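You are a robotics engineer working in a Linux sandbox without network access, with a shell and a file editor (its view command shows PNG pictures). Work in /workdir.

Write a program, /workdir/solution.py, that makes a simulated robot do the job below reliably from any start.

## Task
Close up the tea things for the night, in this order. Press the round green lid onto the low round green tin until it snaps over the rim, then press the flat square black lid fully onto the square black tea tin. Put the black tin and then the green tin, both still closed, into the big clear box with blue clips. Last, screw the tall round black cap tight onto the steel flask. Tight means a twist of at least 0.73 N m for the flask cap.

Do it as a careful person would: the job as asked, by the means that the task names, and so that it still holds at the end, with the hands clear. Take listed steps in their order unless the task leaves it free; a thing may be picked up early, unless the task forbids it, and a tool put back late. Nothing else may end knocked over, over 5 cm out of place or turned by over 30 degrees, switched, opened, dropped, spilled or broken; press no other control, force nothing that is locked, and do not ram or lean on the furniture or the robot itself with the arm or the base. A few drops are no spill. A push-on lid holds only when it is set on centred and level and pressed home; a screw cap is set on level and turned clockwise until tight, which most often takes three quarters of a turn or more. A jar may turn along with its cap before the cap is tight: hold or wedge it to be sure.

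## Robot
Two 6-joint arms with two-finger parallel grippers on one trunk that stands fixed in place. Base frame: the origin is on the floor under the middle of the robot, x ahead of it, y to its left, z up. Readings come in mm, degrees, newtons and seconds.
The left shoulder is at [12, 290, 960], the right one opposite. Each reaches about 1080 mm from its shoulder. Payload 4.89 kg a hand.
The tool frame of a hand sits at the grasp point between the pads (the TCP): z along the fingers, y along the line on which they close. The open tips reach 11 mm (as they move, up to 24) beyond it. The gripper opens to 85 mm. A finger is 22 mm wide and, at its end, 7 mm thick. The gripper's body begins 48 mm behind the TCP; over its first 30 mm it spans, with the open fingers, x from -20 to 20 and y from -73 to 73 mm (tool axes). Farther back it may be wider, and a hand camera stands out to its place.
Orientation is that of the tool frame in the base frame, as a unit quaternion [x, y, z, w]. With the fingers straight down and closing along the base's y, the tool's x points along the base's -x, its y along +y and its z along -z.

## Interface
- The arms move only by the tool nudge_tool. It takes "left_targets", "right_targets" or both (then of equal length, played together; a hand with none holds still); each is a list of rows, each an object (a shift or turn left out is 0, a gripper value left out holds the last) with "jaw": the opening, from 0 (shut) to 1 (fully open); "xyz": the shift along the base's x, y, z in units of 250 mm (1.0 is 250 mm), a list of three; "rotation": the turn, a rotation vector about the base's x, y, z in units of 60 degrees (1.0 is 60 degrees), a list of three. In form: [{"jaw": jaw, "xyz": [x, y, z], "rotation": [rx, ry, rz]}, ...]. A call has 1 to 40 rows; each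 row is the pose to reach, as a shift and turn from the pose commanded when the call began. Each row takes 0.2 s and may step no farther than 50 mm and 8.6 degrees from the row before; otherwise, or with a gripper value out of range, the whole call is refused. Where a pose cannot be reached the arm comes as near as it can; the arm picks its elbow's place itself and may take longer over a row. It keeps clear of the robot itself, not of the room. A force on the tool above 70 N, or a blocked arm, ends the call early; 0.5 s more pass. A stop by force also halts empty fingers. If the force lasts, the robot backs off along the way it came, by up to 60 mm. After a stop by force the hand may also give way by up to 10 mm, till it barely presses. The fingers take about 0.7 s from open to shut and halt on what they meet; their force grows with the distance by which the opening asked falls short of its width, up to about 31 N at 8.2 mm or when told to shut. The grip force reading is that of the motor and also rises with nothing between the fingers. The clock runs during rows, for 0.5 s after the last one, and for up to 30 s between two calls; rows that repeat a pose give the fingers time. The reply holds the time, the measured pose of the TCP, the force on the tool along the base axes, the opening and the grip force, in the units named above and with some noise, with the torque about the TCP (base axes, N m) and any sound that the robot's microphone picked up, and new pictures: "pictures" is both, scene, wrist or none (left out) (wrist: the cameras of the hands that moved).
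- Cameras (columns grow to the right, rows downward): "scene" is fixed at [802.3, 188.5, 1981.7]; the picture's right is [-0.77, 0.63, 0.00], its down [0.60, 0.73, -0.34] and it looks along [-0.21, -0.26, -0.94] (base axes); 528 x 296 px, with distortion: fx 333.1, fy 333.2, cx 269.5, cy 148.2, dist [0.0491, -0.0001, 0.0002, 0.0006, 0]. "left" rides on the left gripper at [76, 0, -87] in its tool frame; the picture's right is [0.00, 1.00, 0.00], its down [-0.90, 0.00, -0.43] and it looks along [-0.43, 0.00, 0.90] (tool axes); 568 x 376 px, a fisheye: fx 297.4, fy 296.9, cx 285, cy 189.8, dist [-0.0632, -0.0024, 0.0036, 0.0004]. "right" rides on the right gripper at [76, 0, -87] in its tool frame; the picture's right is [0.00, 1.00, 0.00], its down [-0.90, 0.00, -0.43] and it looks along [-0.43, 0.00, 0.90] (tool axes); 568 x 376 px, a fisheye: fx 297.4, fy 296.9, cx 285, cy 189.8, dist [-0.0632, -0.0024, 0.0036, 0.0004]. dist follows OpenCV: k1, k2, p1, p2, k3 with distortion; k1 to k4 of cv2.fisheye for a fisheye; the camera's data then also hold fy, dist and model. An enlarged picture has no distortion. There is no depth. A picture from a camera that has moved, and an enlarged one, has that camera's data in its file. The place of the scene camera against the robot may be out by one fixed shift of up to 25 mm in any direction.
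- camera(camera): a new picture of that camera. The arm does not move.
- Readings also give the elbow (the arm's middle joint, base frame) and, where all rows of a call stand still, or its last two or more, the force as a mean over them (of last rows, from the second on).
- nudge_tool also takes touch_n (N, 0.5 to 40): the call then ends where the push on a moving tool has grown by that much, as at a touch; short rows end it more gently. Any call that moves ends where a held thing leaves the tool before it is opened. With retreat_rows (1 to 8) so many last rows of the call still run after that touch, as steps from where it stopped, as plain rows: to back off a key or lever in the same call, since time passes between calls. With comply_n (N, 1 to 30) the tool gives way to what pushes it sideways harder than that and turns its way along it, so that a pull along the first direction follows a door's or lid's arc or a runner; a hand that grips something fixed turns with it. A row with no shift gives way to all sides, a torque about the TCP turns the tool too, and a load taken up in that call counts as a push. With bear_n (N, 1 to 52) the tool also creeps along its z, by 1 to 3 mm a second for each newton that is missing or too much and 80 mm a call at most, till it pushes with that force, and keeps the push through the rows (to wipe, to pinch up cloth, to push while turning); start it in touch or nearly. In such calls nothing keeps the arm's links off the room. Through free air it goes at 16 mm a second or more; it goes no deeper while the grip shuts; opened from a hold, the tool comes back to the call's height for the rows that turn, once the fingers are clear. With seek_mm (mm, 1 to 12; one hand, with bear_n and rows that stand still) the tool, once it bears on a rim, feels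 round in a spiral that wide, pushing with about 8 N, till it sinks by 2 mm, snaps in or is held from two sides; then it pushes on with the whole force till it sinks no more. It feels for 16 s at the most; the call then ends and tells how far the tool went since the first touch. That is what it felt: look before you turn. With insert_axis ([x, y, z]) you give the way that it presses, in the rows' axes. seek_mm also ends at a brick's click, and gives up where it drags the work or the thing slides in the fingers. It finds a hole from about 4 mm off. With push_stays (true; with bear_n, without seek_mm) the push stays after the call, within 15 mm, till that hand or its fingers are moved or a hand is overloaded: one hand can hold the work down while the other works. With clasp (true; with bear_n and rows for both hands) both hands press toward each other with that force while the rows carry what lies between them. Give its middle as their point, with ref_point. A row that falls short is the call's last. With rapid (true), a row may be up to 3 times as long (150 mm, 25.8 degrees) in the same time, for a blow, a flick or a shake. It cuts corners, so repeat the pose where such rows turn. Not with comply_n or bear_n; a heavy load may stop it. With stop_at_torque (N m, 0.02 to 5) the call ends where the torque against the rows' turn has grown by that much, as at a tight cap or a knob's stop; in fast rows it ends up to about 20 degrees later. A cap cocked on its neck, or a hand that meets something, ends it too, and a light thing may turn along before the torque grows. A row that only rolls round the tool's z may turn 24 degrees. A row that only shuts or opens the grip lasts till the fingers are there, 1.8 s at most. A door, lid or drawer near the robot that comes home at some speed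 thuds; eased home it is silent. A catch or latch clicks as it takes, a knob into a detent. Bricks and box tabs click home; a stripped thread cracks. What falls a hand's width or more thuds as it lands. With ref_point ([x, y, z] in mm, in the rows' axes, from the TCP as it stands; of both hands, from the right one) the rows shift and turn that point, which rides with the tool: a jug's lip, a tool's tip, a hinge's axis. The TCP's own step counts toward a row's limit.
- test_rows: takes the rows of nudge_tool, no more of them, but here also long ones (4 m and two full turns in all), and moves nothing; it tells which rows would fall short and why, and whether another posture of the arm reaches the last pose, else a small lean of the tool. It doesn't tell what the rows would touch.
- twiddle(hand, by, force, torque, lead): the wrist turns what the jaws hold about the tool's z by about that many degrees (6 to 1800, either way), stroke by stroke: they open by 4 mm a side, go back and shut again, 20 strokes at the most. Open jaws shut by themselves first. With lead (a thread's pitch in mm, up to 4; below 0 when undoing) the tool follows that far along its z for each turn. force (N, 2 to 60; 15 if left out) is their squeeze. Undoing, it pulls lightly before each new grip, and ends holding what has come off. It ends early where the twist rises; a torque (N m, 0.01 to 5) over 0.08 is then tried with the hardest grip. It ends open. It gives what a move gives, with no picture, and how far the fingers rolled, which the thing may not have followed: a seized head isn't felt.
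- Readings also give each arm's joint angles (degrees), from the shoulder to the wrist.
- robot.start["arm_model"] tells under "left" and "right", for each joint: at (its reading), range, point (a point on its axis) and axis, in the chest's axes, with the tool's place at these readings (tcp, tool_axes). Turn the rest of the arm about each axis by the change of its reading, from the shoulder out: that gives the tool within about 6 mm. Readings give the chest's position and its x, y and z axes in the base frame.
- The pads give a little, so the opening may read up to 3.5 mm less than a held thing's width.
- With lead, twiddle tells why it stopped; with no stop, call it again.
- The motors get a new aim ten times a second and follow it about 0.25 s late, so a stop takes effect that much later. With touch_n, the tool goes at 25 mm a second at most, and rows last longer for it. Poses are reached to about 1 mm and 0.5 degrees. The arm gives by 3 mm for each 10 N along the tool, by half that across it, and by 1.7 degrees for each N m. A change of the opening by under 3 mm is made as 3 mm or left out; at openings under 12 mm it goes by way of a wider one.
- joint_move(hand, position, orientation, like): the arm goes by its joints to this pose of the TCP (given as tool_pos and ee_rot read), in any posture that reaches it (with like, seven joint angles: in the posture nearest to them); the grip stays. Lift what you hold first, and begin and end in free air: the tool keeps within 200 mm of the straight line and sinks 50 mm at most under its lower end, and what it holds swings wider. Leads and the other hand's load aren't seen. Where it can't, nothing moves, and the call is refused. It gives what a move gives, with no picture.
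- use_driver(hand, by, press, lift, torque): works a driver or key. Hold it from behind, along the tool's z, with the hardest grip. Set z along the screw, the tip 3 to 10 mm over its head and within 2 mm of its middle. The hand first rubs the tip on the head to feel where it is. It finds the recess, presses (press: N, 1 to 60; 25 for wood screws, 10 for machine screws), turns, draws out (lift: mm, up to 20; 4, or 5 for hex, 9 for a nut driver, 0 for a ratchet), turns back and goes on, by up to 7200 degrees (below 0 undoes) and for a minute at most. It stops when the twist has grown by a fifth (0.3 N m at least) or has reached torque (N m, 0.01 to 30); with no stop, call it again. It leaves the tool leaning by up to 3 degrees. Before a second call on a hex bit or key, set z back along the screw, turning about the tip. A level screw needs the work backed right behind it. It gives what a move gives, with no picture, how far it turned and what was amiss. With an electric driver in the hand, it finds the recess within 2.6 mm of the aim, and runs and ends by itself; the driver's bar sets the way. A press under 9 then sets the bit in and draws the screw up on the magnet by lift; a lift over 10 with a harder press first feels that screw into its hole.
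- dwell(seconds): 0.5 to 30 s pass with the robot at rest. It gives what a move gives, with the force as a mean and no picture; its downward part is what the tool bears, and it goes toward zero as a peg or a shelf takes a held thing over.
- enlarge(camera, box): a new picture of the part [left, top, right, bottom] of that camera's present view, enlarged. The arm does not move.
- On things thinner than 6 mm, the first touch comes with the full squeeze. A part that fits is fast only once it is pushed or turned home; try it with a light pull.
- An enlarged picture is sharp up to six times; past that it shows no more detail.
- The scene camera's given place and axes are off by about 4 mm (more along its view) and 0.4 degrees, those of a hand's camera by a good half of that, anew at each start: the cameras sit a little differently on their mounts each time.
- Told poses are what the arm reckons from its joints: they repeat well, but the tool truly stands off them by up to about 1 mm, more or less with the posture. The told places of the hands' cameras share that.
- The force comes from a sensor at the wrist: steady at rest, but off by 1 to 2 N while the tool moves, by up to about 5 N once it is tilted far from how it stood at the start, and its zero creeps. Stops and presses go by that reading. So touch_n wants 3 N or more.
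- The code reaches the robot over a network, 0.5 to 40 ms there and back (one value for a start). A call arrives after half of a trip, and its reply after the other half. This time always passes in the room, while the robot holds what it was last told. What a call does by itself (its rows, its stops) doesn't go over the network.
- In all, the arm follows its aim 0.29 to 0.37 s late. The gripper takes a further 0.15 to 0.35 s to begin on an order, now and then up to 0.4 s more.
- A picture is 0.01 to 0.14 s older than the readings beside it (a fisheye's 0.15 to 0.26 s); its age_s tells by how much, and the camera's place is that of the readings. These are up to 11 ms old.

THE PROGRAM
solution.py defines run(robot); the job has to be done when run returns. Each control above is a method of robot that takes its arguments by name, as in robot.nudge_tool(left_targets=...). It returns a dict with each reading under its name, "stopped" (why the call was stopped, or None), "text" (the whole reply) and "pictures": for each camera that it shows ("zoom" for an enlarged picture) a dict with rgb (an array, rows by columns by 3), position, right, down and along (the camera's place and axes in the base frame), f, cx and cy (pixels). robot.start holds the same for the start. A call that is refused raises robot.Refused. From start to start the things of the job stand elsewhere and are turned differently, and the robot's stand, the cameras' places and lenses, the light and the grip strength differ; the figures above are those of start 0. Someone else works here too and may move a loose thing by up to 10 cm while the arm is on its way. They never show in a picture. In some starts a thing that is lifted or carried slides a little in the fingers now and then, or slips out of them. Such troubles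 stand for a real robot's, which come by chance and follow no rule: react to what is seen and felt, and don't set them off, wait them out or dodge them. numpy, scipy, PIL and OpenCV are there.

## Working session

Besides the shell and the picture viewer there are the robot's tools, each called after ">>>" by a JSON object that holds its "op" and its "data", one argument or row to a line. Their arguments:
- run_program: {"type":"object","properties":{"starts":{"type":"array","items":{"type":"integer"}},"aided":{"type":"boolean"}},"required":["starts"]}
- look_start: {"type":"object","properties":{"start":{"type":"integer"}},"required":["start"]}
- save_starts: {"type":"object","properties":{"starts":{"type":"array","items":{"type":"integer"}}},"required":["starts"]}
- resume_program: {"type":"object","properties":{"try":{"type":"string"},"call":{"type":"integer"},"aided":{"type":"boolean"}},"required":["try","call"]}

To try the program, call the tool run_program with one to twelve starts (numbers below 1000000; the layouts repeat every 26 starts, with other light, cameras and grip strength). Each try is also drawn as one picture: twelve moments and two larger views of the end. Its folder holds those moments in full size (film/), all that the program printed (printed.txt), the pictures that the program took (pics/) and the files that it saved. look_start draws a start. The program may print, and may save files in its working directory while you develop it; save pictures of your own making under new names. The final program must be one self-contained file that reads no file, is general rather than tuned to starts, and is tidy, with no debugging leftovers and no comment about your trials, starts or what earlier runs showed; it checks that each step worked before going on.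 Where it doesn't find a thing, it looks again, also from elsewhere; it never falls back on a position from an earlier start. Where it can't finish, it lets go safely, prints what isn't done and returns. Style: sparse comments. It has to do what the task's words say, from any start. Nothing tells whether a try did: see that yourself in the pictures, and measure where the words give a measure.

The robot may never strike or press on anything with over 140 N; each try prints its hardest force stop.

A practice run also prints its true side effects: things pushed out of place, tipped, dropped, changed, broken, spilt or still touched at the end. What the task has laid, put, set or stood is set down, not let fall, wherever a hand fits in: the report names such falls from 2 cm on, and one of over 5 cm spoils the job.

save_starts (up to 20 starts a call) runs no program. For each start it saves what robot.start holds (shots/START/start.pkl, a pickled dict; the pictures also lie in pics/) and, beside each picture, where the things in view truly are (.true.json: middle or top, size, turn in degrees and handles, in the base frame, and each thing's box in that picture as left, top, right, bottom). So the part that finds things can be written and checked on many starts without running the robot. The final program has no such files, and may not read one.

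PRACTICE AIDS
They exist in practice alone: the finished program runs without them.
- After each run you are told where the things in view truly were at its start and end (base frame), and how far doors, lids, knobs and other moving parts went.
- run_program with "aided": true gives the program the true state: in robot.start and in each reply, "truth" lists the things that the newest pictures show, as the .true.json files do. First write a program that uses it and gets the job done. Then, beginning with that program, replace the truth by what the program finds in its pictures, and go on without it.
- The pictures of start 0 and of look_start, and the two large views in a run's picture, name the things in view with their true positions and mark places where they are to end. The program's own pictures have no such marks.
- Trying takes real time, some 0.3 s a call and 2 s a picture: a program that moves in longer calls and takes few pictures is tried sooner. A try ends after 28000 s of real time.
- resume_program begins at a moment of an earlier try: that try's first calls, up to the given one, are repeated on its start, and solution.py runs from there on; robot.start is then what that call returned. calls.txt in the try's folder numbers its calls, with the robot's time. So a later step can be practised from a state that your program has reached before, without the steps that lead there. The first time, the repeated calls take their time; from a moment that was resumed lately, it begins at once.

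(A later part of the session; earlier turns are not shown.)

```bash
cd /workdir && cat dev/trace.py dev/tr.sh dev/sub.py dev/logv.py devbuild.sh build.sh; ls runs; ls runs/018_start3 runs/018_start3/pics | head -60
```

```text
# ---- development trace (not part of the final program)
import pickle as _pickle, time as _time
_LOG, _DEPTH = [], [0]
_NAMES = {'green tin': 'matcha tin', 'black tin': 'tea tin', 'flask': 'steel flask', 'green lid': 'matcha tin lid', 'black lid': 'lid', 'cap': 'flask cap', 'box': 'clip box'}
def _fmt(a):
    if isinstance(a, Thing): return f'{a.kind}({a.x:.1f},{a.y:.1f},y{a.yaw:.1f},f{a.foot:.1f})'
    if isinstance(a, np.ndarray): return str(np.round(a, 1).tolist()) if a.size < 10 else '[..]'
    if isinstance(a, (float, np.floating)): return f'{a:.2f}'
    if isinstance(a, (tuple, list)): return '(' + ','.join(_fmt(x) for x in a) + ')' if len(a) < 9 else '[..]'
    if isinstance(a, dict): return '{' + ', '.join(_fmt(v) for v in a.values()) + '}'
    if isinstance(a, (View, Hold, Floor)): return type(a).__name__
    return str(a)
_STATE = {'t': 0.0, 'n': 0}
def _say(text): print(f"{_STATE['t']:6.1f} #{_STATE['n']:<4d}" + '  ' * _DEPTH[0] + text)
def _trace(cls, name, enter=True, result=True):
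    raw = cls.__dict__[name]; f = raw.__func__ if isinstance(raw, staticmethod) else raw
    def g(*a, **k):
        args = ' '.join(_fmt(x) for x in a[0 if isinstance(raw, staticmethod) else 1:])
        if enter: _say(f'{name} {args}')
        _DEPTH[0] += enter
        try: r = f(*a, **k)
        finally: _DEPTH[0] -= enter
        if result and (r is not None or not enter): _say(f'{name} {"" if enter else args} -> {_fmt(r)}')
        return r
    setattr(cls, name, staticmethod(g) if isinstance(raw, staticmethod) else g)
for _n in list(Job.__dict__):
    if not _n.startswith('_') and _n not in ('perform', 'back_off', 'let_go'): _trace(Job, _n)
for _n in ('survey', 'calibrate', 'study_box'): _trace(Rig, _n)
for _n in ('identify', 'recognise'): _trace(Rig, _n, enter=False)
_trace(Body, 'weight', enter=False)
for _n in ('box_spot', 'flask_station', 'relay'): _trace(World, _n, enter=False)
_fit = fit_outline
def fit_outline(views, kind, place, start, *a, **k):
    p, q = _fit(views, kind, place, start, *a, **k)
    if kind != 'box' and (q > 0.5 or start[0] == 0 or start[0] > 100): _say(f'. fit {kind} {np.round(p, 2).tolist()} q{q:.2f}')
    return p, q
_refine = refine
def refine(views, thing, *a, **k):
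    t, q = _refine(views, thing, *a, **k)
    if t.kind == 'box': _say(f'. fit {_fmt(t)} q{q:.2f}')
    return t, q
_call = Body.call
def _traced_call(self, name, **args):
    r = _call(self, name, **args)
    _STATE['n'] += 1; _STATE['t'] = r.get('t', _STATE['t'])
    hand = 'left' if 'left_targets' in args else 'right'
    if name == 'camera':
        h = args['camera']; p = r['pictures'][h]
        job = _STATE['job']
        _LOG.append(dict(n=_STATE['n'], hand=h, pic={**p, 'rgb': None}, png=cv2.imencode('.png', p['rgb'])[1], pose=self.pose(h), width=self.width(h), mount=job.mounts.get(h),
                         things={k: vars(v) for k, v in job.things.items()}, truth=r.get('truth'),
                         hold=None if h not in job.holds else dict(name=job.holds[h].name, origin=vars(job.holds[h].origin), turn=job.holds[h].turn, middle=job.holds[h].middle)))
        tr = [f"{k}{t['centre']}y{t['yaw']}t{t['tilt']}" for k, v in _NAMES.items() for t in r.get('truth') or [] if t['name'] == v and np.hypot(*(np.array(t['centre'][:2]) - self.pose(h)[:2])) < 130]
        _say(f'. pic{len(_LOG) - 1} {h} at {_fmt(self.pose(h))} ' + ' '.join(tr))
    elif name == 'nudge_tool' and (r['stopped'] or r.get('heard') or any(k in args for k in ('touch_n', 'bear_n')) or 'jaw' in args[hand + '_targets'][0] or _STATE.get('all')):
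        _say(f". {hand} {_fmt(self.pose(hand))} w{r[hand + '_grip_width']} g{r[hand + '_finger_force']} F{r[hand + '_ft_force']} Mz{r[hand + '_moment'][2]} {r.get('heard') or ''} {(r['stopped'] or '').split(';')[0][10:]}")
    return r
Body.call = _traced_call
_init = Job.__init__
def _traced_init(self, robot):
    _init(self, robot); _STATE['job'] = self
Job.__init__ = _traced_init
_tighten = Job.tighten
def _traced_tighten(self, *a):
    _STATE['all'] = True
    try: return _tighten(self, *a)
    finally: _STATE['all'] = False
Job.tighten = _traced_tighten
ATTEMPTS = 2
_run = run
def run(robot):
    import sys
    out = sys.stdout
    class Tee:
        def __init__(s): s.f = open('trace.txt', 'w'); s.line = ''
        def write(s, t):
            s.f.write(t); s.line += t
            if s.line.endswith('\n'):
                if ' #' not in s.line[:9]: out.write(f"[{_STATE['t']:.0f}s #{_STATE['n']}] " + s.line)
                s.line = ''
        def flush(s): s.f.flush(); out.flush()
    sys.stdout = Tee()
    try: _run(robot)
    finally:
        print(f'cpu {_time.process_time():.0f}s pictures {len(_LOG)}')
        sys.stdout.flush(); sys.stdout = out
        _pickle.dump(_LOG, open('log.pkl', 'wb'))
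#!/bin/bash
# usage: tr.sh run from to  (call numbers)
awk -v a=${2:-0} -v b=${3:-99999} '{n=$2; sub("#","",n); if ($2 !~ /^#/) {if (on) print; next}; on=(n+0>=a && n+0<=b); if (on) print}' /workdir/runs/$1*/trace.txt | sed 's/the force on the tool changed by as much as was asked/TOUCH/; s/ (left hand)//; s/ (right hand)//; s/  */ /g' | cut -c1-${W:-200}
def sub(path, old, new, count=1):
    path='/workdir/'+path
    s=open(path).read(); assert old in s,(path,old); open(path,'w').write(s.replace(old,new,count))
def between(path, a, b, new):
    path='/workdir/'+path
    s=open(path).read(); i=s.index(a); j=s.index(b,i) if b else len(s); open(path,'w').write(s[:i]+new+s[j:])
from load import *
def getlog(run):
    return pickle.load(open(glob.glob(f'/workdir/runs/{run}*/log.pkl')[0],'rb'))
def lview(e, mount=None):
    p={**e['pic'],'rgb':cv2.imdecode(e['png'],1)}
    m=e['mount'] if mount is None else mount
    return View(p,np.zeros(6) if m is None else m,e['width'])
def lthing(d): return Thing(**d)
NAMES = {'green tin': 'matcha tin', 'black tin': 'tea tin', 'flask': 'steel flask', 'green lid': 'matcha tin lid', 'black lid': 'lid', 'cap': 'flask cap', 'box': 'clip box'}
def ltruth(e,name):
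    for t in e['truth'] or []:
        if t['name']==NAMES[name]: return t
def overlay(v, items, scale=2, crop=None, gain=1.0):
    """items: (kind, turn, top, colour)"""
    im=np.clip(v.camera['rgb']*gain,0,255).astype(np.uint8)
    im=cv2.resize(im,None,fx=scale,fy=scale,interpolation=cv2.INTER_CUBIC)
    allp=[]
    for kind,turn,top,col in items:
        pts,n,t=outline_points(kind,turn,top,v.position,80)
        px=v.project(pts@turn.T+top); allp.append(px)
        for q in px: cv2.circle(im,(int((q[0]+.5)*scale),int((q[1]+.5)*scale)),1,col,-1)
    if crop:
        c=np.concatenate(allp).mean(0)*scale; r=crop
        x0=int(np.clip(c[0]-r,0,im.shape[1]-2*r)); y0=int(np.clip(c[1]-r,0,im.shape[0]-2*r))
        im=im[y0:y0+2*r,x0:x0+2*r]
    return im
def item(t,col=(255,0,0)): return (t.kind,turn3(t.yaw),t.rim_middle,col)
def helditem(e,col=(255,255,0)):
    h=e['hold']; ax=rotation(e['pose']).as_matrix()
    return (h['origin']['kind'],ax@h['turn'],e['pose'][:3]+ax@h['middle'],col)
#!/bin/bash
cd /workdir; cat src/[0-9]*.py dev/trace.py > solution.py; python -m py_compile solution.py
#!/bin/bash
cd /workdir; cat src/[0-9]*.py > solution.py
002_start0
003_start0
004_start12
005_start13
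006_start13
007_start13
008_start13
009_start13
010_start0
011_start0
012_start26
012_start27
012_start28
012_start29
012_start30
012_start31
012_start32
012_start33
012_start34
012_start35
013_start36
013_start37
013_start38
013_start39
013_start40
013_start41
013_start42
013_start43
013_start44
013_start45
014_start13
015_start0
016_start0
016_start13
016_start3
016_start8
017_start0
017_start13
017_start3
017_start8
018_start0
018_start13
018_start3
018_start8
runs/018_start3:
calls.txt
film
film.png
log.pkl
pics
printed.txt
solution.py
trace.txt

runs/018_start3/pics:
000_left.json
000_left.png
000_right.json
000_right.png
000_scene.json
000_scene.png
005_right.json
005_right.png
008_right.json
008_right.png
012_right.json
012_right.png
018_left.json
018_left.png
020_left.json
020_left.png
024_left.json
024_left.png
028_left.json
028_left.png
031_left.json
031_left.png
033_left.json
033_left.png
036_left.json
036_left.png
038_left.json
038_left.png
048_left.json
048_left.png
051_left.json
051_left.png
060_left.json
060_left.png
070_left.json
070_left.png
085_left.json
085_left.png
087_left.json
087_left.png
096_left.json
096_left.png
108_right.json
108_right.png
110_right.json
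110_right.png
112_right.json
112_right.png
115_right.json
```

```bash
cd /workdir && for r in 018_start0 018_start13; do echo == $r; grep -n "cap_flask" runs/$r/trace.txt | head -3; n=$(grep "cap_flask" runs/$r/trace.txt | head -1 | awk '{print $2}' | tr -d '#'); W=220 dev/tr.sh $r $n $((n+45)); done
```

```text
== 018_start0
198: 314.3 #157 cap_flask 
256: 462.4 #228 cap_flask 
 314.3 #157 . pic33 right at [794.4, -335.4, 1022.1, 105.0, -12.4, -0.1] green tin[805.0, -373.0, 883.0]y-101.0t0 black tin[712.0, -305.0, 910.0]y90.0t0 green lid[805.0, -373.0, 902.0]y-15.0t0 black lid[712.0, -304.0, 96
 314.3 #157 . fit closed green tin [805.03, -372.72, 908.43, 0.0] q0.92
 314.3 #157 recognise View green tin -> closed green tin(805.0,-372.7,y0.0,f861.2)
 314.3 #157 cap_flask 
 314.3 #157 flask_station -> (left,[688.2, -9.2, 1045.0, -22.5, 76.0, 0.0],flask(690.0,-10.0,y0.0,f850.0))
 319.3 #158 hold_flask left
 327.7 #161 . pic34 left at [886.4, -52.5, 1175.1, 142.1, -36.1, -0.5] flask[939.0, -90.0, 990.0]y61.0t0
 327.7 #161 . fit flask [939.26, -90.25, 1129.0, 0.0] q1.00
 327.7 #161 recognise View flask -> flask(939.3,-90.2,y0.0,f850.0)
 339.6 #164 . pic35 left at [854.0, -55.5, 1043.8, -23.2, 76.1, 0.4] flask[939.0, -90.0, 990.0]y61.0t0 cap[750.0, -120.0, 873.0]y-90.0t0
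 339.6 #164 . fit flask [937.66, -90.06, 1129.0, -0.0] q0.78
 339.6 #164 grasp left flask [937.4, -89.5, 1045.0, -22.5, 76.0, 0.0] 90.00 3
 346.1 #170 weight left -> -0.04
 351.3 #171 . left [937.1, -89.4, 1044.9, -22.9, 76.0, 0.5] w85.2 g0.0 F[1.4, -0.6, 0.4] Mz-0.14 
 353.0 #172 . left [936.9, -89.4, 1044.8, -22.8, 76.0, 0.6] w77.2 g30.0 F[1.3, -0.4, 0.7] Mz-0.18 
 353.0 #172 grasp -> True
 353.0 #172 move_flask left [688.2, -9.2, 1045.0, -22.5, 76.0, 0.0]
 353.0 #172 lift left flask 30
 356.1 #174 weight left -> 4.22
 356.1 #174 lift -> True
 362.3 #176 . left [687.4, -9.9, 1074.6, -23.2, 76.1, 0.3] w75.6 g29.1 F[1.6, -0.7, 0.2] Mz-0.1 row 3: TOUCH
 362.3 #176 renew_grip left
 364.0 #177 . left [687.4, -9.9, 1074.6, -23.7, 76.1, 0.7] w85.2 g0.1 F[1.3, -0.5, 0.3] Mz-0.14 
 367.9 #179 . left [687.2, -9.5, 1045.5, -22.8, 76.3, -0.1] w76.0 g30.8 F[0.3, -0.1, 3.0] Mz-0.11 
 367.9 #179 take right cap 0 [690.0, -10.0, 0.0, 180.8, 0.0, 0.0]
 367.9 #179 grip_from_above right cap 0 [690.0, -10.0, 0.0, 180.8, 0.0, 0.0]
 375.4 #182 . pic36 right at [740.5, -121.1, 975.5, 165.0, 11.5, -0.1] flask[714.0, -20.0, 992.0]y56.0t24 cap[750.0, -120.0, 873.0]y-90.0t0
 375.4 #182 . fit cap [750.03, -119.48, 894.43, 0.0] q0.94
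 375.4 #182 recognise View cap -> cap(750.0,-119.5,y0.0,f850.0)
 375.4 #182 grasp right cap [750.0, -119.5, 880.0, 165.0, 0.0, 0.0] 39 4
 382.4 #188 weight right -> -16.40
 383.7 #189 . right [750.1, -118.7, 912.9, 164.5, -0.0, 0.1] w85.2 g0.1 F[0.3, -0.8, -0.5] Mz0.02 row 3: TOUCH
 385.8 #190 . right [751.0, -117.1, 913.6, 164.6, -0.0, 0.3] w85.2 g0.1 F[0.3, -0.6, -0.1] Mz0.01 
 387.3 #191 grasp -> False
 389.4 #193 . pic37 right at [741.6, -115.0, 976.6, 150.1, 11.9, -0.1] flask[710.0, -14.0, 993.0]y55.0t20 cap[750.0, -120.0, 873.0]y-90.0t0
 389.4 #193 . fit cap [750.0, -119.47, 894.43, 0.0] q0.97
 389.4 #193 recognise View cap -> cap(750.0,-119.5,y0.0,f850.0)
 389.4 #193 grasp right cap [750.0, -119.5, 880.0, 165.0, 0.0, 0.0] 39 4
 393.7 #196 weight right -> 0.57
 395.5 #197 . right [750.2, -119.7, 903.4, 164.9, 0.0, -0.1] w85.2 g0.0 F[0.8, -1.0, -0.4] Mz0.0 row 6: TOUCH
 396.8 #198 . right [750.2, -119.7, 903.5, 164.9, 0.0, -0.1] w85.2 g0.0 F[0.5, -0.9, -0.3] Mz0.0 
 398.4 #199 grasp -> False
 400.5 #201 . pic38 right at [742.1, -114.2, 976.3, 150.0, 11.8, 0.3] flask[710.0, -14.0, 993.0]y55.0t20 cap[750.0, -120.0, 873.0]y-90.0t0
 400.5 #201 . fit cap [750.11, -119.69, 894.46, 0.0] q0.97
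 400.5 #201 recognise View cap -> cap(750.1,-119.7,y0.0,f850.0)
 400.5 #201 grasp right cap [750.1, -119.7, 880.0, 165.0, 0.0, 0.0] 39 4
== 018_start13
200: 322.6 #159 cap_flask 
 322.6 #159 . pic33 right at [792.0, -254.0, 1021.6, 30.2, -11.8, -0.1] green tin[759.0, -273.0, 883.0]y-8.0t0 green lid[759.0, -273.0, 902.0]y15.0t0 box[746.0, -250.0, 900.0]y-90.0t0
 322.6 #159 . fit closed green tin [758.87, -272.45, 907.77, -0.0] q0.96
 322.6 #159 recognise View green tin -> closed green tin(758.9,-272.4,y-0.0,f860.6)
 322.6 #159 cap_flask 
 322.6 #159 flask_station -> (left,[598.1, 110.5, 1045.0, -15.0, 76.0, 0.0],flask(600.0,110.0,y0.0,f850.0))
 328.6 #160 hold_flask left
 332.8 #162 . pic34 left at [771.4, 182.2, 1206.9, -7.0, 0.1, 0.1] flask[743.0, 185.0, 990.0]y64.0t0
 332.8 #162 . fit flask [744.02, 185.13, 1129.03, 0.0] q0.99
 332.8 #162 recognise View flask -> flask(744.0,185.1,y0.0,f850.0)
 336.9 #164 . pic35 left at [652.3, 197.1, 1045.0, -7.0, 76.1, -0.3] flask[743.0, 185.0, 990.0]y64.0t0
 336.9 #164 . fit flask [742.38, 185.04, 1129.0, 0.0] q0.96
 336.9 #164 grasp left flask [742.0, 185.4, 1045.0, -7.5, 76.0, 0.0] 90.00 3
 341.9 #169 weight left -> 0.92
 347.1 #170 . left [742.3, 185.5, 1044.7, -7.6, 76.0, -0.3] w85.2 g0.0 F[-1.8, 1.5, -1.0] Mz-0.19 
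 349.4 #171 . left [742.2, 185.2, 1044.9, -7.7, 76.1, -0.4] w75.7 g27.6 F[-2.0, 0.9, -0.9] Mz-0.17 
 349.4 #171 grasp -> True
 349.4 #171 move_flask left [598.1, 110.5, 1045.0, -15.0, 76.0, 0.0]
 349.4 #171 lift left flask 30
 352.4 #173 weight left -> -1.17
 352.4 #173 lift -> True
 357.1 #175 . left [598.0, 110.7, 1077.2, -16.1, 76.1, 1.4] w75.1 g26.6 F[-1.5, 2.6, -1.9] Mz-0.21 row 3: TOUCH
 357.1 #175 renew_grip left
 358.7 #176 . left [598.1, 110.0, 1077.1, -14.4, 76.3, -0.8] w85.2 g0.1 F[-1.3, 2.0, -0.7] Mz-0.22 
 363.1 #178 . left [597.6, 110.3, 1045.1, -14.4, 76.3, -0.8] w75.7 g27.5 F[-1.3, 1.4, -1.0] Mz-0.16 
 363.1 #178 take right cap 0 [600.0, 110.0, 0.0, 192.3, 0.0, 0.0]
 363.1 #178 grip_from_above right cap 0 [600.0, 110.0, 0.0, 192.3, 0.0, 0.0]
 369.5 #181 . pic36 right at [673.3, -19.2, 972.3, 180.0, -0.2, 0.1] cap[700.0, -20.0, 873.0]y-90.0t0
 369.5 #181 . fit cap [700.14, -19.61, 894.41, 0.0] q0.96
 369.5 #181 recognise View cap -> cap(700.1,-19.6,y0.0,f850.0)
 369.5 #181 grasp right cap [700.1, -19.6, 880.0, 180.0, 0.0, 0.0] 39 4
 372.2 #183 weight right -> -0.44
 374.8 #184 . right [699.9, -19.3, 880.1, 180.0, -0.2, 0.1] w85.2 g0.1 F[1.0, -1.1, 0.9] Mz0.01 
 377.0 #185 . right [699.8, -19.3, 880.2, 180.0, -0.2, 0.1] w74.8 g27.4 F[0.4, -0.8, 0.6] Mz0.01 
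 377.0 #185 grasp -> True
 377.0 #185 lift right cap 30
 379.9 #187 weight right -> 0.96
 379.9 #187 lift -> True
 379.9 #187 set_on right flask 8 [600.0, 110.0, 0.0, 192.3, 0.0, 0.0]
 385.2 #189 . pic37 right at [544.6, 95.3, 1228.6, 195.1, 0.4, 0.1] flask[617.0, 106.0, 994.0]y61.0t17 cap[544.0, 95.0, 1221.0]y-75.0t1
 385.2 #189 . fit cap [-0.99, -0.0, -0.0, -0.12] q0.59
 385.2 #189 . fit cap [-0.95, -0.0, -0.0, -0.13] q0.59
 385.2 #189 . fit cap [-0.91, -0.0, -0.0, -0.14] q0.58
 385.2 #189 . fit flask [575.7, 115.71, 1129.0, -0.0] q0.59
 385.2 #189 . fit flask [478.08, 201.1, 1129.0, 0.0] q0.38
 385.2 #189 . fit flask [470.7, 234.83, 1129.0, -0.0] q0.29
 385.2 #189 recognise View flask -> None
 388.1 #191 . pic38 right at [452.9, 70.3, 1375.0, 195.1, -23.9, 0.3] cap[456.0, 71.0, 1368.0]y-75.0t24
 388.1 #191 . fit cap [-1.31, -0.0, -0.0, -0.1] q0.83
 388.1 #191 . fit cap [-1.28, -0.0, -0.0, -0.11] q0.83
 388.1 #191 . fit flask [576.93, 114.81, 1129.0, 0.0] q1.00
 388.1 #191 recognise View flask -> flask(576.9,114.8,y0.0,f850.0)
 390.9 #193 . pic39 right at [521.6, 100.4, 1228.6, 194.9, -0.1, 0.0] flask[617.0, 106.0, 994.0]y61.0t17 cap[521.0, 101.0, 1221.0]y-75.0t0
 390.9 #193 . fit cap [-1.08, -0.0, -0.0, -0.21] q0.68
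 390.9 #193 . fit cap [-1.04, -0.0, -0.0, -0.23] q0.67
 390.9 #193 . fit cap [-0.99, -0.0, -0.0, -0.24] q0.66
 390.9 #193 . fit flask [579.54, 115.42, 1128.99, -0.0] q0.70
 390.9 #193 . fit flask [474.32, 221.66, 1129.01, 0.0] q0.41
 390.9 #193 . fit flask [497.64, 146.34, 1129.0, -0.0] q0.43
 390.9 #193 recognise View flask -> None
 393.8 #195 . pic40 right at [430.0, 75.6, 1375.6, 194.9, -24.0, 0.1] cap[432.0, 76.0, 1367.0]y-70.0t25
 393.8 #195 . fit cap [-0.46, -0.0, -0.0, -0.1] q0.55
 393.8 #195 . fit flask [576.74, 114.93, 1129.0, 0.0] q1.00
 393.8 #195 recognise View flask -> flask(576.7,114.9,y0.0,f850.0)
 396.6 #197 . pic41 right at [521.4, 99.7, 1229.0, 195.1, 0.1, 0.1] flask[617.0, 106.0, 994.0]y61.0t17 cap[520.0, 99.0, 1221.0]y-70.0t1
 396.6 #197 . fit cap [-0.35, -0.0, -0.0, 0.0] q0.37
 396.6 #197 . fit cap [0.76, -1.2, -0.58, -0.25] q0.72
 396.6 #197 . fit cap [1.14, -0.76, -1.62, -0.21] q0.77
 396.6 #197 . fit flask [579.46, 115.34, 1128.98, -0.0] q0.69
 396.6 #197 . fit flask [473.85, 221.82, 1129.01, 0.0] q0.36
 396.6 #197 . fit flask [497.55, 146.14, 1129.0, -0.0] q0.48
 396.6 #197 recognise View flask -> None
Trouble: the flask is not where it was seen.
 396.6 #197 make_safe 
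 398.5 #198 . left [597.9, 110.5, 1045.1, -14.4, 76.3, -0.8] w85.2 g0.1 F[-1.1, 1.9, -1.4] Mz-0.24 
 400.9 #199 set_down right cap(700.1,-19.6,y0.0,f850.0)
 400.9 #199 hover right cap(700.1,-19.6,y0.0,f850.0)
 406.3 #201 . pic42 right at [700.0, -19.6, 895.2, 180.0, -0.3, 0.1] cap[698.0, -19.0, 887.0]y-85.0t1
 406.3 #201 . fit cap [-0.05, -0.0, -0.0, -0.1] q0.64
 406.3 #201 . fit cap [-0.0, -0.0, -0.0, -0.09] q0.64
 407.4 #202 hover -> [699.8, -19.6, 880.2, 180.0, -0.2, 0.1]
 407.4 #202 lower right [699.8, -19.6, 880.2, 180.0, -0.2, 0.1]
 411.0 #203 . right [699.6, -19.6, 882.1, 180.0, -0.3, 0.1] w74.8 g26.9 F[0.8, -0.4, 0.9] Mz0.03 row 15: TOUCH
 411.0 #203 lower -> 1.90
 411.0 #203 leave right 850.00
 412.6 #204 . right [699.6, -19.5, 882.2, 180.0, -0.3, 0.1] w85.2 g0.0 F[0.7, 0.0, 0.2] Mz0.02 
```

```bash
cd /workdir && for r in 018_start3 018_start8; do echo == $r; n=$(grep "cap_flask" runs/$r/trace.txt | head -1 | awk '{print $2}' | tr -d '#'); W=220 dev/tr.sh $r $n $((n+42)); done
```

```text
== 018_start3
 313.8 #152 . pic33 right at [748.9, -283.8, 1021.3, 104.9, -11.6, -0.1] green tin[759.0, -322.0, 883.0]y-39.0t0 black tin[661.0, -255.0, 910.0]y-90.0t0 green lid[759.0, -322.0, 902.0]y-29.0t0 black lid[661.0, -255.0, 96
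 313.8 #152 . fit closed green tin [758.88, -321.65, 907.86, -0.0] q0.97
 313.8 #152 recognise View green tin -> closed green tin(758.9,-321.7,y-0.0,f860.7)
 313.8 #152 cap_flask 
 313.8 #152 flask_station -> (left,[628.2, 50.8, 1045.0, -22.5, 76.0, 0.0],flask(630.0,50.0,y0.0,f850.0))
 319.6 #153 hold_flask left
 327.6 #156 . pic34 left at [946.9, 101.5, 1175.9, 135.3, -36.1, 0.3] flask[994.0, 52.0, 990.0]y-5.0t0
 327.6 #156 . fit flask [994.54, 52.69, 1129.06, 0.0] q1.00
 327.6 #156 recognise View flask -> flask(994.5,52.7,y0.0,f850.0)
 337.3 #159 . pic35 left at [905.9, 76.2, 1044.5, -13.9, 75.7, -0.9] flask[994.0, 52.0, 990.0]y-5.0t0
 337.3 #159 . fit flask [993.4, 52.64, 1129.0, 0.0] q0.94
 337.3 #159 grasp left flask [992.6, 53.2, 1045.0, -15.0, 76.0, 0.0] 90.00 3
 339.5 #161 weight left -> -2.49
 344.7 #162 . left [993.0, 53.2, 1044.0, -14.2, 75.6, -0.6] w85.0 g0.1 F[0.8, -1.6, 2.5] Mz0.15 
 346.9 #163 . left [992.8, 52.8, 1044.5, -14.8, 75.7, -0.5] w76.4 g34.9 F[0.6, -2.2, 3.0] Mz0.16 
 346.9 #163 grasp -> True
 346.9 #163 move_flask left [628.2, 50.8, 1045.0, -22.5, 76.0, 0.0]
 346.9 #163 lift left flask 30
 350.0 #165 weight left -> 2.15
 350.0 #165 lift -> True
 360.1 #167 . left [629.1, 51.4, 1044.9, -22.0, 75.6, -0.6] w75.7 g31.2 F[0.6, -1.5, -1.7] Mz0.13 row 15: TOUCH
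 360.1 #167 renew_grip left
 361.7 #168 . left [628.7, 50.3, 1045.1, -22.0, 75.6, -0.6] w85.0 g0.0 F[0.5, -1.1, 2.0] Mz0.1 
 364.8 #170 . left [628.7, 50.6, 1045.1, -21.5, 75.8, -1.1] w75.7 g34.9 F[0.5, -0.4, 2.1] Mz0.08 
 364.8 #170 take right cap 0 [630.0, 50.0, 0.0, 187.1, 0.0, 0.0]
 364.8 #170 grip_from_above right cap 0 [630.0, 50.0, 0.0, 187.1, 0.0, 0.0]
 371.3 #173 . pic36 right at [690.9, -67.5, 976.1, 164.7, 12.2, -0.3] cap[700.0, -70.0, 873.0]y-90.0t0
 371.3 #173 . fit cap [700.31, -69.61, 894.41, 0.0] q0.99
 371.3 #173 recognise View cap -> cap(700.3,-69.6,y0.0,f850.0)
 371.3 #173 grasp right cap [700.3, -69.6, 880.0, 165.0, 0.0, 0.0] 39 4
 374.1 #175 weight right -> -0.07
 376.7 #176 . right [700.2, -69.4, 880.0, 164.8, 0.3, -0.2] w85.0 g0.2 F[0.2, -0.2, 0.2] Mz0.01 
 378.4 #177 . right [700.2, -69.5, 880.5, 164.8, 0.2, -0.3] w74.9 g34.3 F[0.6, 0.0, 2.8] Mz0.0 
 378.4 #177 grasp -> True
 378.4 #177 lift right cap 30
 381.4 #179 weight right -> 0.94
 381.4 #179 lift -> True
 381.4 #179 set_on right flask 8 [630.0, 50.0, 0.0, 187.1, 0.0, 0.0]
 386.7 #181 . pic37 right at [574.1, 51.2, 1228.7, 179.5, 0.2, -0.5] flask[630.0, 50.0, 990.0]y-9.0t0 cap[574.0, 51.0, 1221.0]y-75.0t0
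 386.7 #181 . fit cap [-1.01, -0.0, -0.0, -0.12] q0.66
 386.7 #181 . fit cap [-0.99, -0.0, -0.0, -0.13] q0.66
 386.7 #181 . fit cap [-0.97, -0.0, -0.0, -0.14] q0.66
 386.7 #181 . fit flask [629.97, 50.42, 1128.98, -0.0] q1.00
 386.7 #181 recognise View flask -> flask(630.0,50.4,y-0.0,f850.0)
 386.7 #181 hover right cap(630.0,50.4,y-0.0,f1111.0) flask [630.0, 50.0, 0.0, 187.1, 0.0, 0.0]
 389.0 #183 . pic38 right at [629.9, 50.4, 1175.5, 179.5, 0.2, -0.5] flask[630.0, 50.0, 990.0]y-9.0t0 cap[630.0, 51.0, 1168.0]y-75.0t0
 389.0 #183 . fit cap [-0.88, 0.0, 0.0, -0.14] q0.56
 389.0 #183 . fit cap [-0.82, 0.0, 0.0, -0.16] q0.54
 389.0 #183 . fit cap [-0.75, 0.0, -0.0, -0.19] q0.53
 390.1 #184 hover -> [629.8, 50.5, 1141.5, 179.8, 0.2, -0.3]
 390.1 #184 lower right [629.8, 50.5, 1141.5, 179.8, 0.2, -0.3]
 391.4 #185 . right [629.9, 50.4, 1161.7, 179.5, 0.2, -0.5] w74.9 g34.5 F[-0.1, 0.0, -0.3] Mz0.0 
 395.4 #186 . right [630.0, 49.8, 1144.3, 179.5, 0.3, -0.3] w74.5 g33.1 F[0.0, 0.2, 0.4] Mz0.01 row 17: TOUCH
 395.4 #186 lower -> 2.80
 395.4 #186 tighten right
 399.8 #187 . right [630.1, 50.3, 1143.3, 84.9, 0.3, -0.2] w74.5 g34.4 F[0.2, -0.5, 4.5] Mz0.06 
 404.3 #188 . right [630.5, 50.0, 1142.2, -10.2, 0.2, -0.2] w74.5 g33.8 F[-1.0, 0.4, 4.8] Mz0.07 
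 407.4 #189 . right [630.7, 49.8, 1141.6, -68.9, 0.2, -0.1] w74.5 g33.6 F[0.1, 1.0, 0.2] Mz-0.52 row 14: the torque grew by the amount asked
 408.4 #190 . right [630.2, 49.3, 1141.7, -71.9, 0.1, -0.1] w74.5 g33.2 F[-0.3, 0.5, 1.4] Mz-0.68 row 3: the torque grew by the amount asked
 409.4 #191 . right [629.7, 48.6, 1141.6, -75.0, -0.2, 0.0] w74.5 g33.1 F[-1.1, 0.1, 2.1] Mz-0.74 row 3: the torque grew by the amount asked
 410.4 #192 . right [629.7, 47.8, 1141.6, -78.6, -0.0, 0.0] w74.5 g33.4 F[0.1, 0.0, -0.1] Mz-0.71 row 3: the torque grew by the amount asked
 411.4 #193 . right [629.6, 47.5, 1141.6, -81.6, 0.1, 0.1] w74.5 g33.0 F[-0.1, 0.2, -0.1] Mz-0.6 row 3: the torque grew by the amount asked
 412.4 #194 . right [629.2, 46.9, 1141.5, -84.0, -0.2, 0.2] w74.5 g33.8 F[0.7, 0.6, 0.1] Mz-0.36 row 3: the torque grew by the amount asked
== 018_start8
 378.5 #172 . pic35 right at [791.2, -378.6, 1026.7, -150.0, 0.3, 0.4] green tin[803.0, -373.0, 883.0]y-73.0t0 black tin[711.0, -305.0, 910.0]y0.0t0 green lid[803.0, -373.0, 902.0]y90.0t0 black lid[712.0, -305.0, 962.0]y
 378.5 #172 . fit closed green tin [803.25, -371.16, 908.0, -0.0] q0.91
 378.5 #172 recognise View green tin -> closed green tin(803.2,-371.2,y-0.0,f860.8)
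 378.5 #172 cap_flask 
 378.5 #172 flask_station -> (left,[658.2, -9.2, 1045.0, -22.5, 76.0, 0.0],flask(660.0,-10.0,y0.0,f850.0))
 384.6 #173 hold_flask left
 392.9 #176 . pic36 left at [874.4, -79.2, 1176.9, 142.5, -35.8, -0.2] flask[928.0, -121.0, 990.0]y-121.0t0
 392.9 #176 . fit flask [927.91, -120.68, 1128.96, -0.0] q1.00
 392.9 #176 recognise View flask -> flask(927.9,-120.7,y-0.0,f850.0)
 404.8 #179 . pic37 left at [842.5, -85.1, 1045.0, -21.8, 76.3, -0.6] flask[928.0, -121.0, 990.0]y-121.0t0 cap[750.0, -120.0, 873.0]y-90.0t0
 404.8 #179 . fit flask [926.32, -120.39, 1129.0, -0.0] q0.84
 404.8 #179 grasp left flask [926.1, -119.9, 1045.0, -22.5, 76.0, 0.0] 90.00 3
 411.3 #185 weight left -> -1.43
 416.6 #186 . left [925.9, -120.3, 1044.8, -23.2, 75.7, 0.4] w85.2 g0.0 F[1.5, -0.1, 0.4] Mz-0.05 
 418.9 #187 . left [925.8, -120.4, 1045.0, -23.6, 75.8, 0.8] w76.8 g35.6 F[1.9, -0.1, 0.3] Mz-0.09 
 418.9 #187 grasp -> True
 418.9 #187 move_flask left [658.2, -9.2, 1045.0, -22.5, 76.0, 0.0]
 418.9 #187 lift left flask 30
 422.0 #189 weight left -> 4.26
 422.0 #189 lift -> True
 432.2 #191 . left [658.2, -8.8, 1045.3, -22.5, 76.1, -0.3] w76.8 g36.0 F[1.7, 0.2, -2.9] Mz-0.1 row 15: TOUCH
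 432.2 #191 renew_grip left
 433.9 #192 . left [658.1, -8.7, 1045.3, -22.5, 76.1, -0.3] w85.2 g0.0 F[1.9, -0.4, 0.8] Mz-0.03 
 437.2 #194 . left [657.8, -8.9, 1045.5, -22.6, 76.2, -0.2] w76.8 g36.2 F[2.0, -0.4, 0.9] Mz-0.1 
 437.2 #194 take right cap 0 [660.0, -10.0, 0.0, 181.7, 0.0, 0.0]
 437.2 #194 grip_from_above right cap 0 [660.0, -10.0, 0.0, 181.7, 0.0, 0.0]
 444.2 #197 . pic38 right at [739.9, -117.4, 975.2, 180.0, 12.3, 0.1] cap[750.0, -120.0, 873.0]y-90.0t0
 444.2 #197 . fit cap [749.74, -118.29, 894.38, -0.0] q0.98
 444.2 #197 recognise View cap -> cap(749.7,-118.3,y-0.0,f850.0)
 444.2 #197 grasp right cap [749.7, -118.3, 880.0, 180.0, 0.0, 0.0] 39 4
 448.1 #200 weight right -> 0.23
 450.8 #201 . right [749.7, -118.6, 880.0, 180.0, 0.1, 0.3] w85.2 g0.0 F[-0.2, -0.2, -0.2] Mz0.0 
 453.1 #202 . right [749.8, -118.7, 880.1, 180.0, 0.1, 0.1] w74.8 g36.0 F[-0.4, -0.7, 2.4] Mz-0.01 
 453.1 #202 grasp -> True
 453.1 #202 lift right cap 30
 456.2 #204 weight right -> 1.11
 456.2 #204 lift -> True
 456.2 #204 set_on right flask 8 [660.0, -10.0, 0.0, 181.7, 0.0, 0.0]
 461.5 #206 . pic39 right at [602.3, -8.2, 1228.7, 180.0, 0.2, -0.1] flask[661.0, -11.0, 990.0]y-121.0t0 cap[602.0, -9.0, 1222.0]y-90.0t0
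 461.5 #206 . fit cap [-1.71, -0.0, -0.0, -0.11] q0.60
 461.5 #206 . fit cap [-1.62, -0.0, -0.0, -0.12] q0.59
 461.5 #206 . fit flask [660.33, -9.09, 1128.95, -0.0] q1.00
 461.5 #206 recognise View flask -> flask(660.3,-9.1,y-0.0,f850.0)
 461.5 #206 hover right cap(660.3,-9.1,y-0.0,f1111.0) flask [660.0, -10.0, 0.0, 181.7, 0.0, 0.0]
 463.8 #208 . pic40 right at [660.8, -8.1, 1172.9, 180.0, 0.2, -0.1] flask[661.0, -11.0, 990.0]y-121.0t0 cap[661.0, -9.0, 1166.0]y-90.0t0
 463.8 #208 . fit cap [-1.11, -0.0, -0.0, -0.08] q0.61
 463.8 #208 . fit cap [-1.02, -0.0, -0.0, -0.09] q0.61
 463.8 #208 . fit cap [-0.95, -0.0, -0.0, -0.1] q0.60
 465.4 #209 hover -> [660.4, -9.1, 1141.1, 180.0, 0.1, 0.1]
 465.4 #209 lower right [660.4, -9.1, 1141.1, 180.0, 0.1, 0.1]
 470.9 #214 . right [660.0, -8.7, 1161.0, 180.0, -0.1, 0.3] w74.8 g35.5 F[0.3, 0.1, -0.9] Mz-0.03 
```

```bash
cd /workdir && for r in 002 003 004 005 006 007 008 009 010 011 014 015; do d=$(ls -d runs/${r}_*); echo "== $d: $(wc -l < $d/calls.txt) calls; $(grep -c -i 'twiddle' $d/calls.txt) twiddle; $(grep -c stop_at_torque $d/calls.txt) sat"; done; grep -n -i -E "Mz|torque|twist" runs/00[2-9]*/printed.txt runs/01[01]*/printed.txt | cut -c1-220 | tail -70
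```

```text
== runs/002_start0: 32 calls; 0 twiddle; 0 sat
== runs/003_start0: 105 calls; 0 twiddle; 0 sat
== runs/004_start12: 27 calls; 3 twiddle; 0 sat
== runs/005_start13: 30 calls; 0 twiddle; 0 sat
== runs/006_start13: 54 calls; 0 twiddle; 0 sat
== runs/007_start13: 56 calls; 0 twiddle; 0 sat
== runs/008_start13: 79 calls; 0 twiddle; 0 sat
== runs/009_start13: 41 calls; 0 twiddle; 0 sat
== runs/010_start0: 6 calls; 0 twiddle; 0 sat
== runs/011_start0: 34 calls; 0 twiddle; 0 sat
== runs/014_start13: 34 calls; 0 twiddle; 0 sat
== runs/015_start0: 240 calls; 0 twiddle; 0 sat
```

```bash
cd /workdir && W=170 dev/tr.sh 018_start8 214 240; head -5 runs/018_start8/calls.txt | cut -c1-300
```

```text
 470.9 #214 . right [660.0, -8.7, 1161.0, 180.0, -0.1, 0.3] w74.8 g35.5 F[0.3, 0.1, -0.9] Mz-0.03 
 475.3 #215 . right [660.3, -8.9, 1144.0, 180.0, -0.0, 0.3] w74.8 g35.5 F[0.9, -0.3, 0.1] Mz-0.02 row 19: TOUCH
 475.3 #215 lower -> 2.90
 475.3 #215 tighten right
 479.8 #216 . right [659.9, -9.0, 1142.8, 85.4, 0.0, -0.2] w74.8 g36.3 F[-0.3, -2.4, 5.0] Mz0.05 
 484.2 #217 . right [660.0, -8.7, 1141.9, -10.0, 0.2, -0.1] w74.8 g36.0 F[-0.7, -2.4, 4.5] Mz0.06 
 487.5 #218 . right [660.0, -8.9, 1141.0, -69.1, 0.3, 0.2] w74.8 g35.1 F[0.7, 1.0, 0.4] Mz-0.57 row 14: the torque grew by the amount asked
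 488.5 #219 . right [659.7, -9.6, 1141.1, -72.0, 0.2, 0.1] w74.8 g35.6 F[0.4, 0.9, 0.1] Mz-0.58 row 3: the torque grew by the amount asked
 489.5 #220 . right [659.6, -10.1, 1141.0, -75.0, 0.3, 0.2] w74.8 g35.4 F[0.8, -0.4, -0.7] Mz-0.51 row 3: the torque grew by the amount asked
 490.5 #221 . right [659.3, -10.5, 1141.0, -77.8, 0.2, 0.1] w74.8 g35.8 F[0.1, 0.1, -0.7] Mz-0.65 row 3: the torque grew by the amount asked
 491.6 #222 . right [658.9, -11.1, 1140.9, -81.1, 0.2, 0.1] w74.8 g35.5 F[1.2, 0.4, -0.5] Mz-0.78 row 3: the torque grew by the amount asked
 492.6 #223 . right [658.7, -11.4, 1140.8, -85.1, 0.2, 0.2] w74.8 g35.4 F[0.3, 0.4, 0.0] Mz-1.0 row 3: the torque grew by the amount asked
 493.7 #224 . right [658.6, -12.0, 1140.9, -88.2, 0.1, 0.1] w74.8 g35.6 F[1.3, 2.2, -0.4] Mz-0.42 row 3: the torque grew by the amount asked
 494.7 #225 . right [658.9, -12.0, 1140.8, -90.6, 0.2, 0.2] w74.8 g35.5 F[2.2, 1.4, -0.1] Mz-0.52 row 3: the torque grew by the amount asked
 495.7 #226 . right [658.9, -12.4, 1140.9, -92.4, 0.1, 0.2] w74.8 g35.5 F[1.1, 0.9, -0.8] Mz-0.31 row 3: the torque grew by the amount asked
 496.6 #227 . right [658.6, -13.2, 1141.1, -94.6, 0.2, 0.2] w74.8 g35.6 F[0.2, 0.6, -0.7] Mz-0.43 row 3: the torque grew by the amount asked
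 497.6 #228 . right [658.3, -13.7, 1141.1, -96.9, 0.1, 0.3] w74.8 g35.7 F[0.4, 0.1, -0.8] Mz-0.25 row 3: the torque grew by the amount asked
 498.6 #229 . right [658.0, -13.7, 1141.1, -98.8, 0.0, 0.4] w74.8 g35.8 F[0.4, -0.1, -0.7] Mz-0.31 row 3: the torque grew by the amount asked
 499.6 #230 . right [657.8, -13.9, 1141.1, -100.9, 0.0, 0.4] w74.8 g36.6 F[0.5, 0.5, -2.4] Mz-0.38 row 3: the torque grew by the amount asked
 500.6 #231 . right [657.6, -14.2, 1141.1, -102.5, 0.0, 0.4] w74.8 g35.6 F[0.6, 0.1, -0.5] Mz-0.07 row 3: the torque grew by the amount asked
Trouble: the cap does not get tight.
 500.6 #231 make_safe 
 502.5 #232 . left [655.9, -13.7, 1045.5, -32.1, 76.4, 1.3] w85.2 g0.0 F[1.7, -0.1, 0.1] Mz-0.09 
 504.9 #233 set_down right cap(749.7,-118.3,y-0.0,f850.0)
 504.9 #233 hover right cap(749.7,-118.3,y-0.0,f850.0)
Trouble: the right arm has no clear way.
 504.9 #233 make_safe 
 504.9 #233 set_down right cap(749.7,-118.3,y-0.0,f850.0)
 504.9 #233 hover right cap(749.7,-118.3,y-0.0,f850.0)
The hands may not be clear: the right arm has no clear way.
Not done: screwing the cap onto the flask.
cpu 31s pictures 41
1 3.3 s nudge_tool
2 6.7 s nudge_tool
3 9.8 s nudge_tool
4 9.9 s camera
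5 12.6 s nudge_tool
```

```bash
cd /workdir && cat runs/004_start12/printed.txt | cut -c1-260 | tail -50; grep -n "twiddle" -B8 -A8 runs/004_start12/solution.py | head -90
```

```text
STOP stopped in row 3 (left hand): the arm was blocked (forearm on something outside); the commanded pose is now the measured one
t: 13.9 | tool_pos: [701.0, 29.4, 959.7] | ee_rot: [0.699, 0.715, 0.007, 0.015] | ft_force: [0.1, 0.0, 0.2] | mean force: [0.33, -0.24, -0.06] | moment: [-0.04, -0.01, -0.01] | grip_width: 0.0 | finger_force: 15.6 | joint angles: [21.1, 36.5, 0.0, 68.8, 107.1,
t: 24.4 | tool_pos: [640.0, 75.8, 1056.4] | ee_rot: [-0.294, 0.707, 0.249, 0.593] | ft_force: [0.0, -0.1, 1.2] | mean force: [0.42, 0.87, 1.26] | moment: [-0.18, 0.19, -0.07] | grip_width: 85.1 | finger_force: 0.1 | joint angles: [23.5, 35.4, 0.0, 106.2, 220.9
t: 29.4 | tool_pos: [708.9, 142.8, 1041.0] | ee_rot: [-0.291, 0.708, 0.247, 0.594] | ft_force: [0.3, 0.3, 1.1] | mean force: [0.05, 0.29, 1.1] | moment: [-0.18, 0.18, -0.07] | grip_width: 85.1 | finger_force: 0.0 | joint angles: [27.0, 46.0, 0.0, 87.8, 213.3, 
t: 31.3 | tool_pos: [708.6, 142.6, 1041.1] | ee_rot: [-0.292, 0.706, 0.245, 0.596] | ft_force: [0.3, 0.1, 1.5] | mean force: [-0.04, 0.1, 1.71] | moment: [-0.17, 0.17, -0.02] | grip_width: 77.2 | finger_force: 27.4 | joint angles: [27.0, 46.0, 0.0, 87.9, 213.7
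[('steel flask', [710.0, 145.0, 990.0], -98.0, 0), ('flask cap', [700.0, 30.0, 873.0], -90.0, 0)]
t: 40.1 | tool_pos: [710.3, 145.5, 1120.7] | ee_rot: [-0.501, 0.866, -0.002, -0.001] | ft_force: [0.2, 0.5, -0.1] | moment: [-0.07, 0.02, 0.0] | grip_width: 0.0 | finger_force: 16.0 | joint angles: [11.9, 28.2, 0.0, 57.7, 86.1, 89.8, 71.9] | left joints allow 
[('steel flask', [710.0, 145.0, 990.0], -98.0, 0), ('flask cap', [700.0, 30.0, 873.0], -90.0, 0)]
t: 42.3 | tool_pos: [710.2, 145.5, 1120.6] | ee_rot: [-0.501, 0.866, -0.002, -0.001] | ft_force: [0.3, 0.3, 0.4] | mean force: [-0.02, 0.41, 0.4] | moment: [-0.04, 0.02, 0.01] | grip_width: 0.0 | finger_force: 15.4 | joint angles: [11.9, 28.2, 0.0, 57.7, 86.1,
['stopped', 'text', 't', 'chest position', 'chest axes', 'hardest press of base, trunk or arm so far', 'stops so far', 'fingers rolled', 'strokes', 'truth', 'pictures']
[('steel flask', [710.0, 145.0, 990.0], -98.0, 0), ('flask cap', [700.0, 30.0, 873.0], -90.0, 0)]
t: 44.5 | tool_pos: [710.2, 145.5, 1120.6] | ee_rot: [-0.501, 0.866, -0.002, -0.001] | ft_force: [-0.1, 0.7, 0.4] | mean force: [0.03, 0.4, 0.38] | moment: [-0.11, -0.03, 0.01] | grip_width: 0.0 | finger_force: 15.8 | joint angles: [11.9, 28.2, 0.0, 57.7, 86.1
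['stopped', 'text', 't', 'chest position', 'chest axes', 'hardest press of base, trunk or arm so far', 'stops so far', 'fingers rolled', 'strokes', 'truth', 'pictures']
[('steel flask', [710.0, 145.0, 990.0], -98.0, 0), ('flask cap', [700.0, 30.0, 873.0], -90.0, 0)]
t: 46.7 | tool_pos: [710.3, 145.5, 1120.6] | ee_rot: [-0.501, 0.866, -0.002, -0.001] | ft_force: [0.1, 0.8, 0.6] | mean force: [0.03, 0.39, 0.38] | moment: [-0.11, 0.0, 0.0] | grip_width: 0.0 | finger_force: 15.0 | joint angles: [11.9, 28.2, 0.0, 57.7, 86.1, 8
['stopped', 'text', 't', 'chest position', 'chest axes', 'hardest press of base, trunk or arm so far', 'stops so far', 'fingers rolled', 'strokes', 'truth', 'pictures']
[('steel flask', [710.0, 145.0, 990.0], -98.0, 0), ('flask cap', [700.0, 30.0, 873.0], -90.0, 0)]
76-    d.go(h, F + [0, 0, 70], down(60), hold=2)
77-    d.go(h, F + [0, 0, 50], down(60), hold=2)
78-    d.pic(h, 'capover'); print(thing(d, 'flask cap', 'steel flask'))
79-    print(brief(d.go(h, F + [0, 0, -10], down(60), step=3, touch_n=4)))
80-    d.pic(h, 'capon'); print(thing(d, 'flask cap', 'steel flask'))
81-    d.pic('right', 'caponr')
82-    d.dump()
83-    for i in range(3):
84:        r = d.take(robot.twiddle(hand=h, by=360, force=30, torque=0.9, lead=3))
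85-        print(brief(r)); print([k for k in r if not k.startswith(('left', 'right'))])
86-        d.pic(h, 'tw'); print(thing(d, 'flask cap', 'steel flask'))
87-    d.dump()
```

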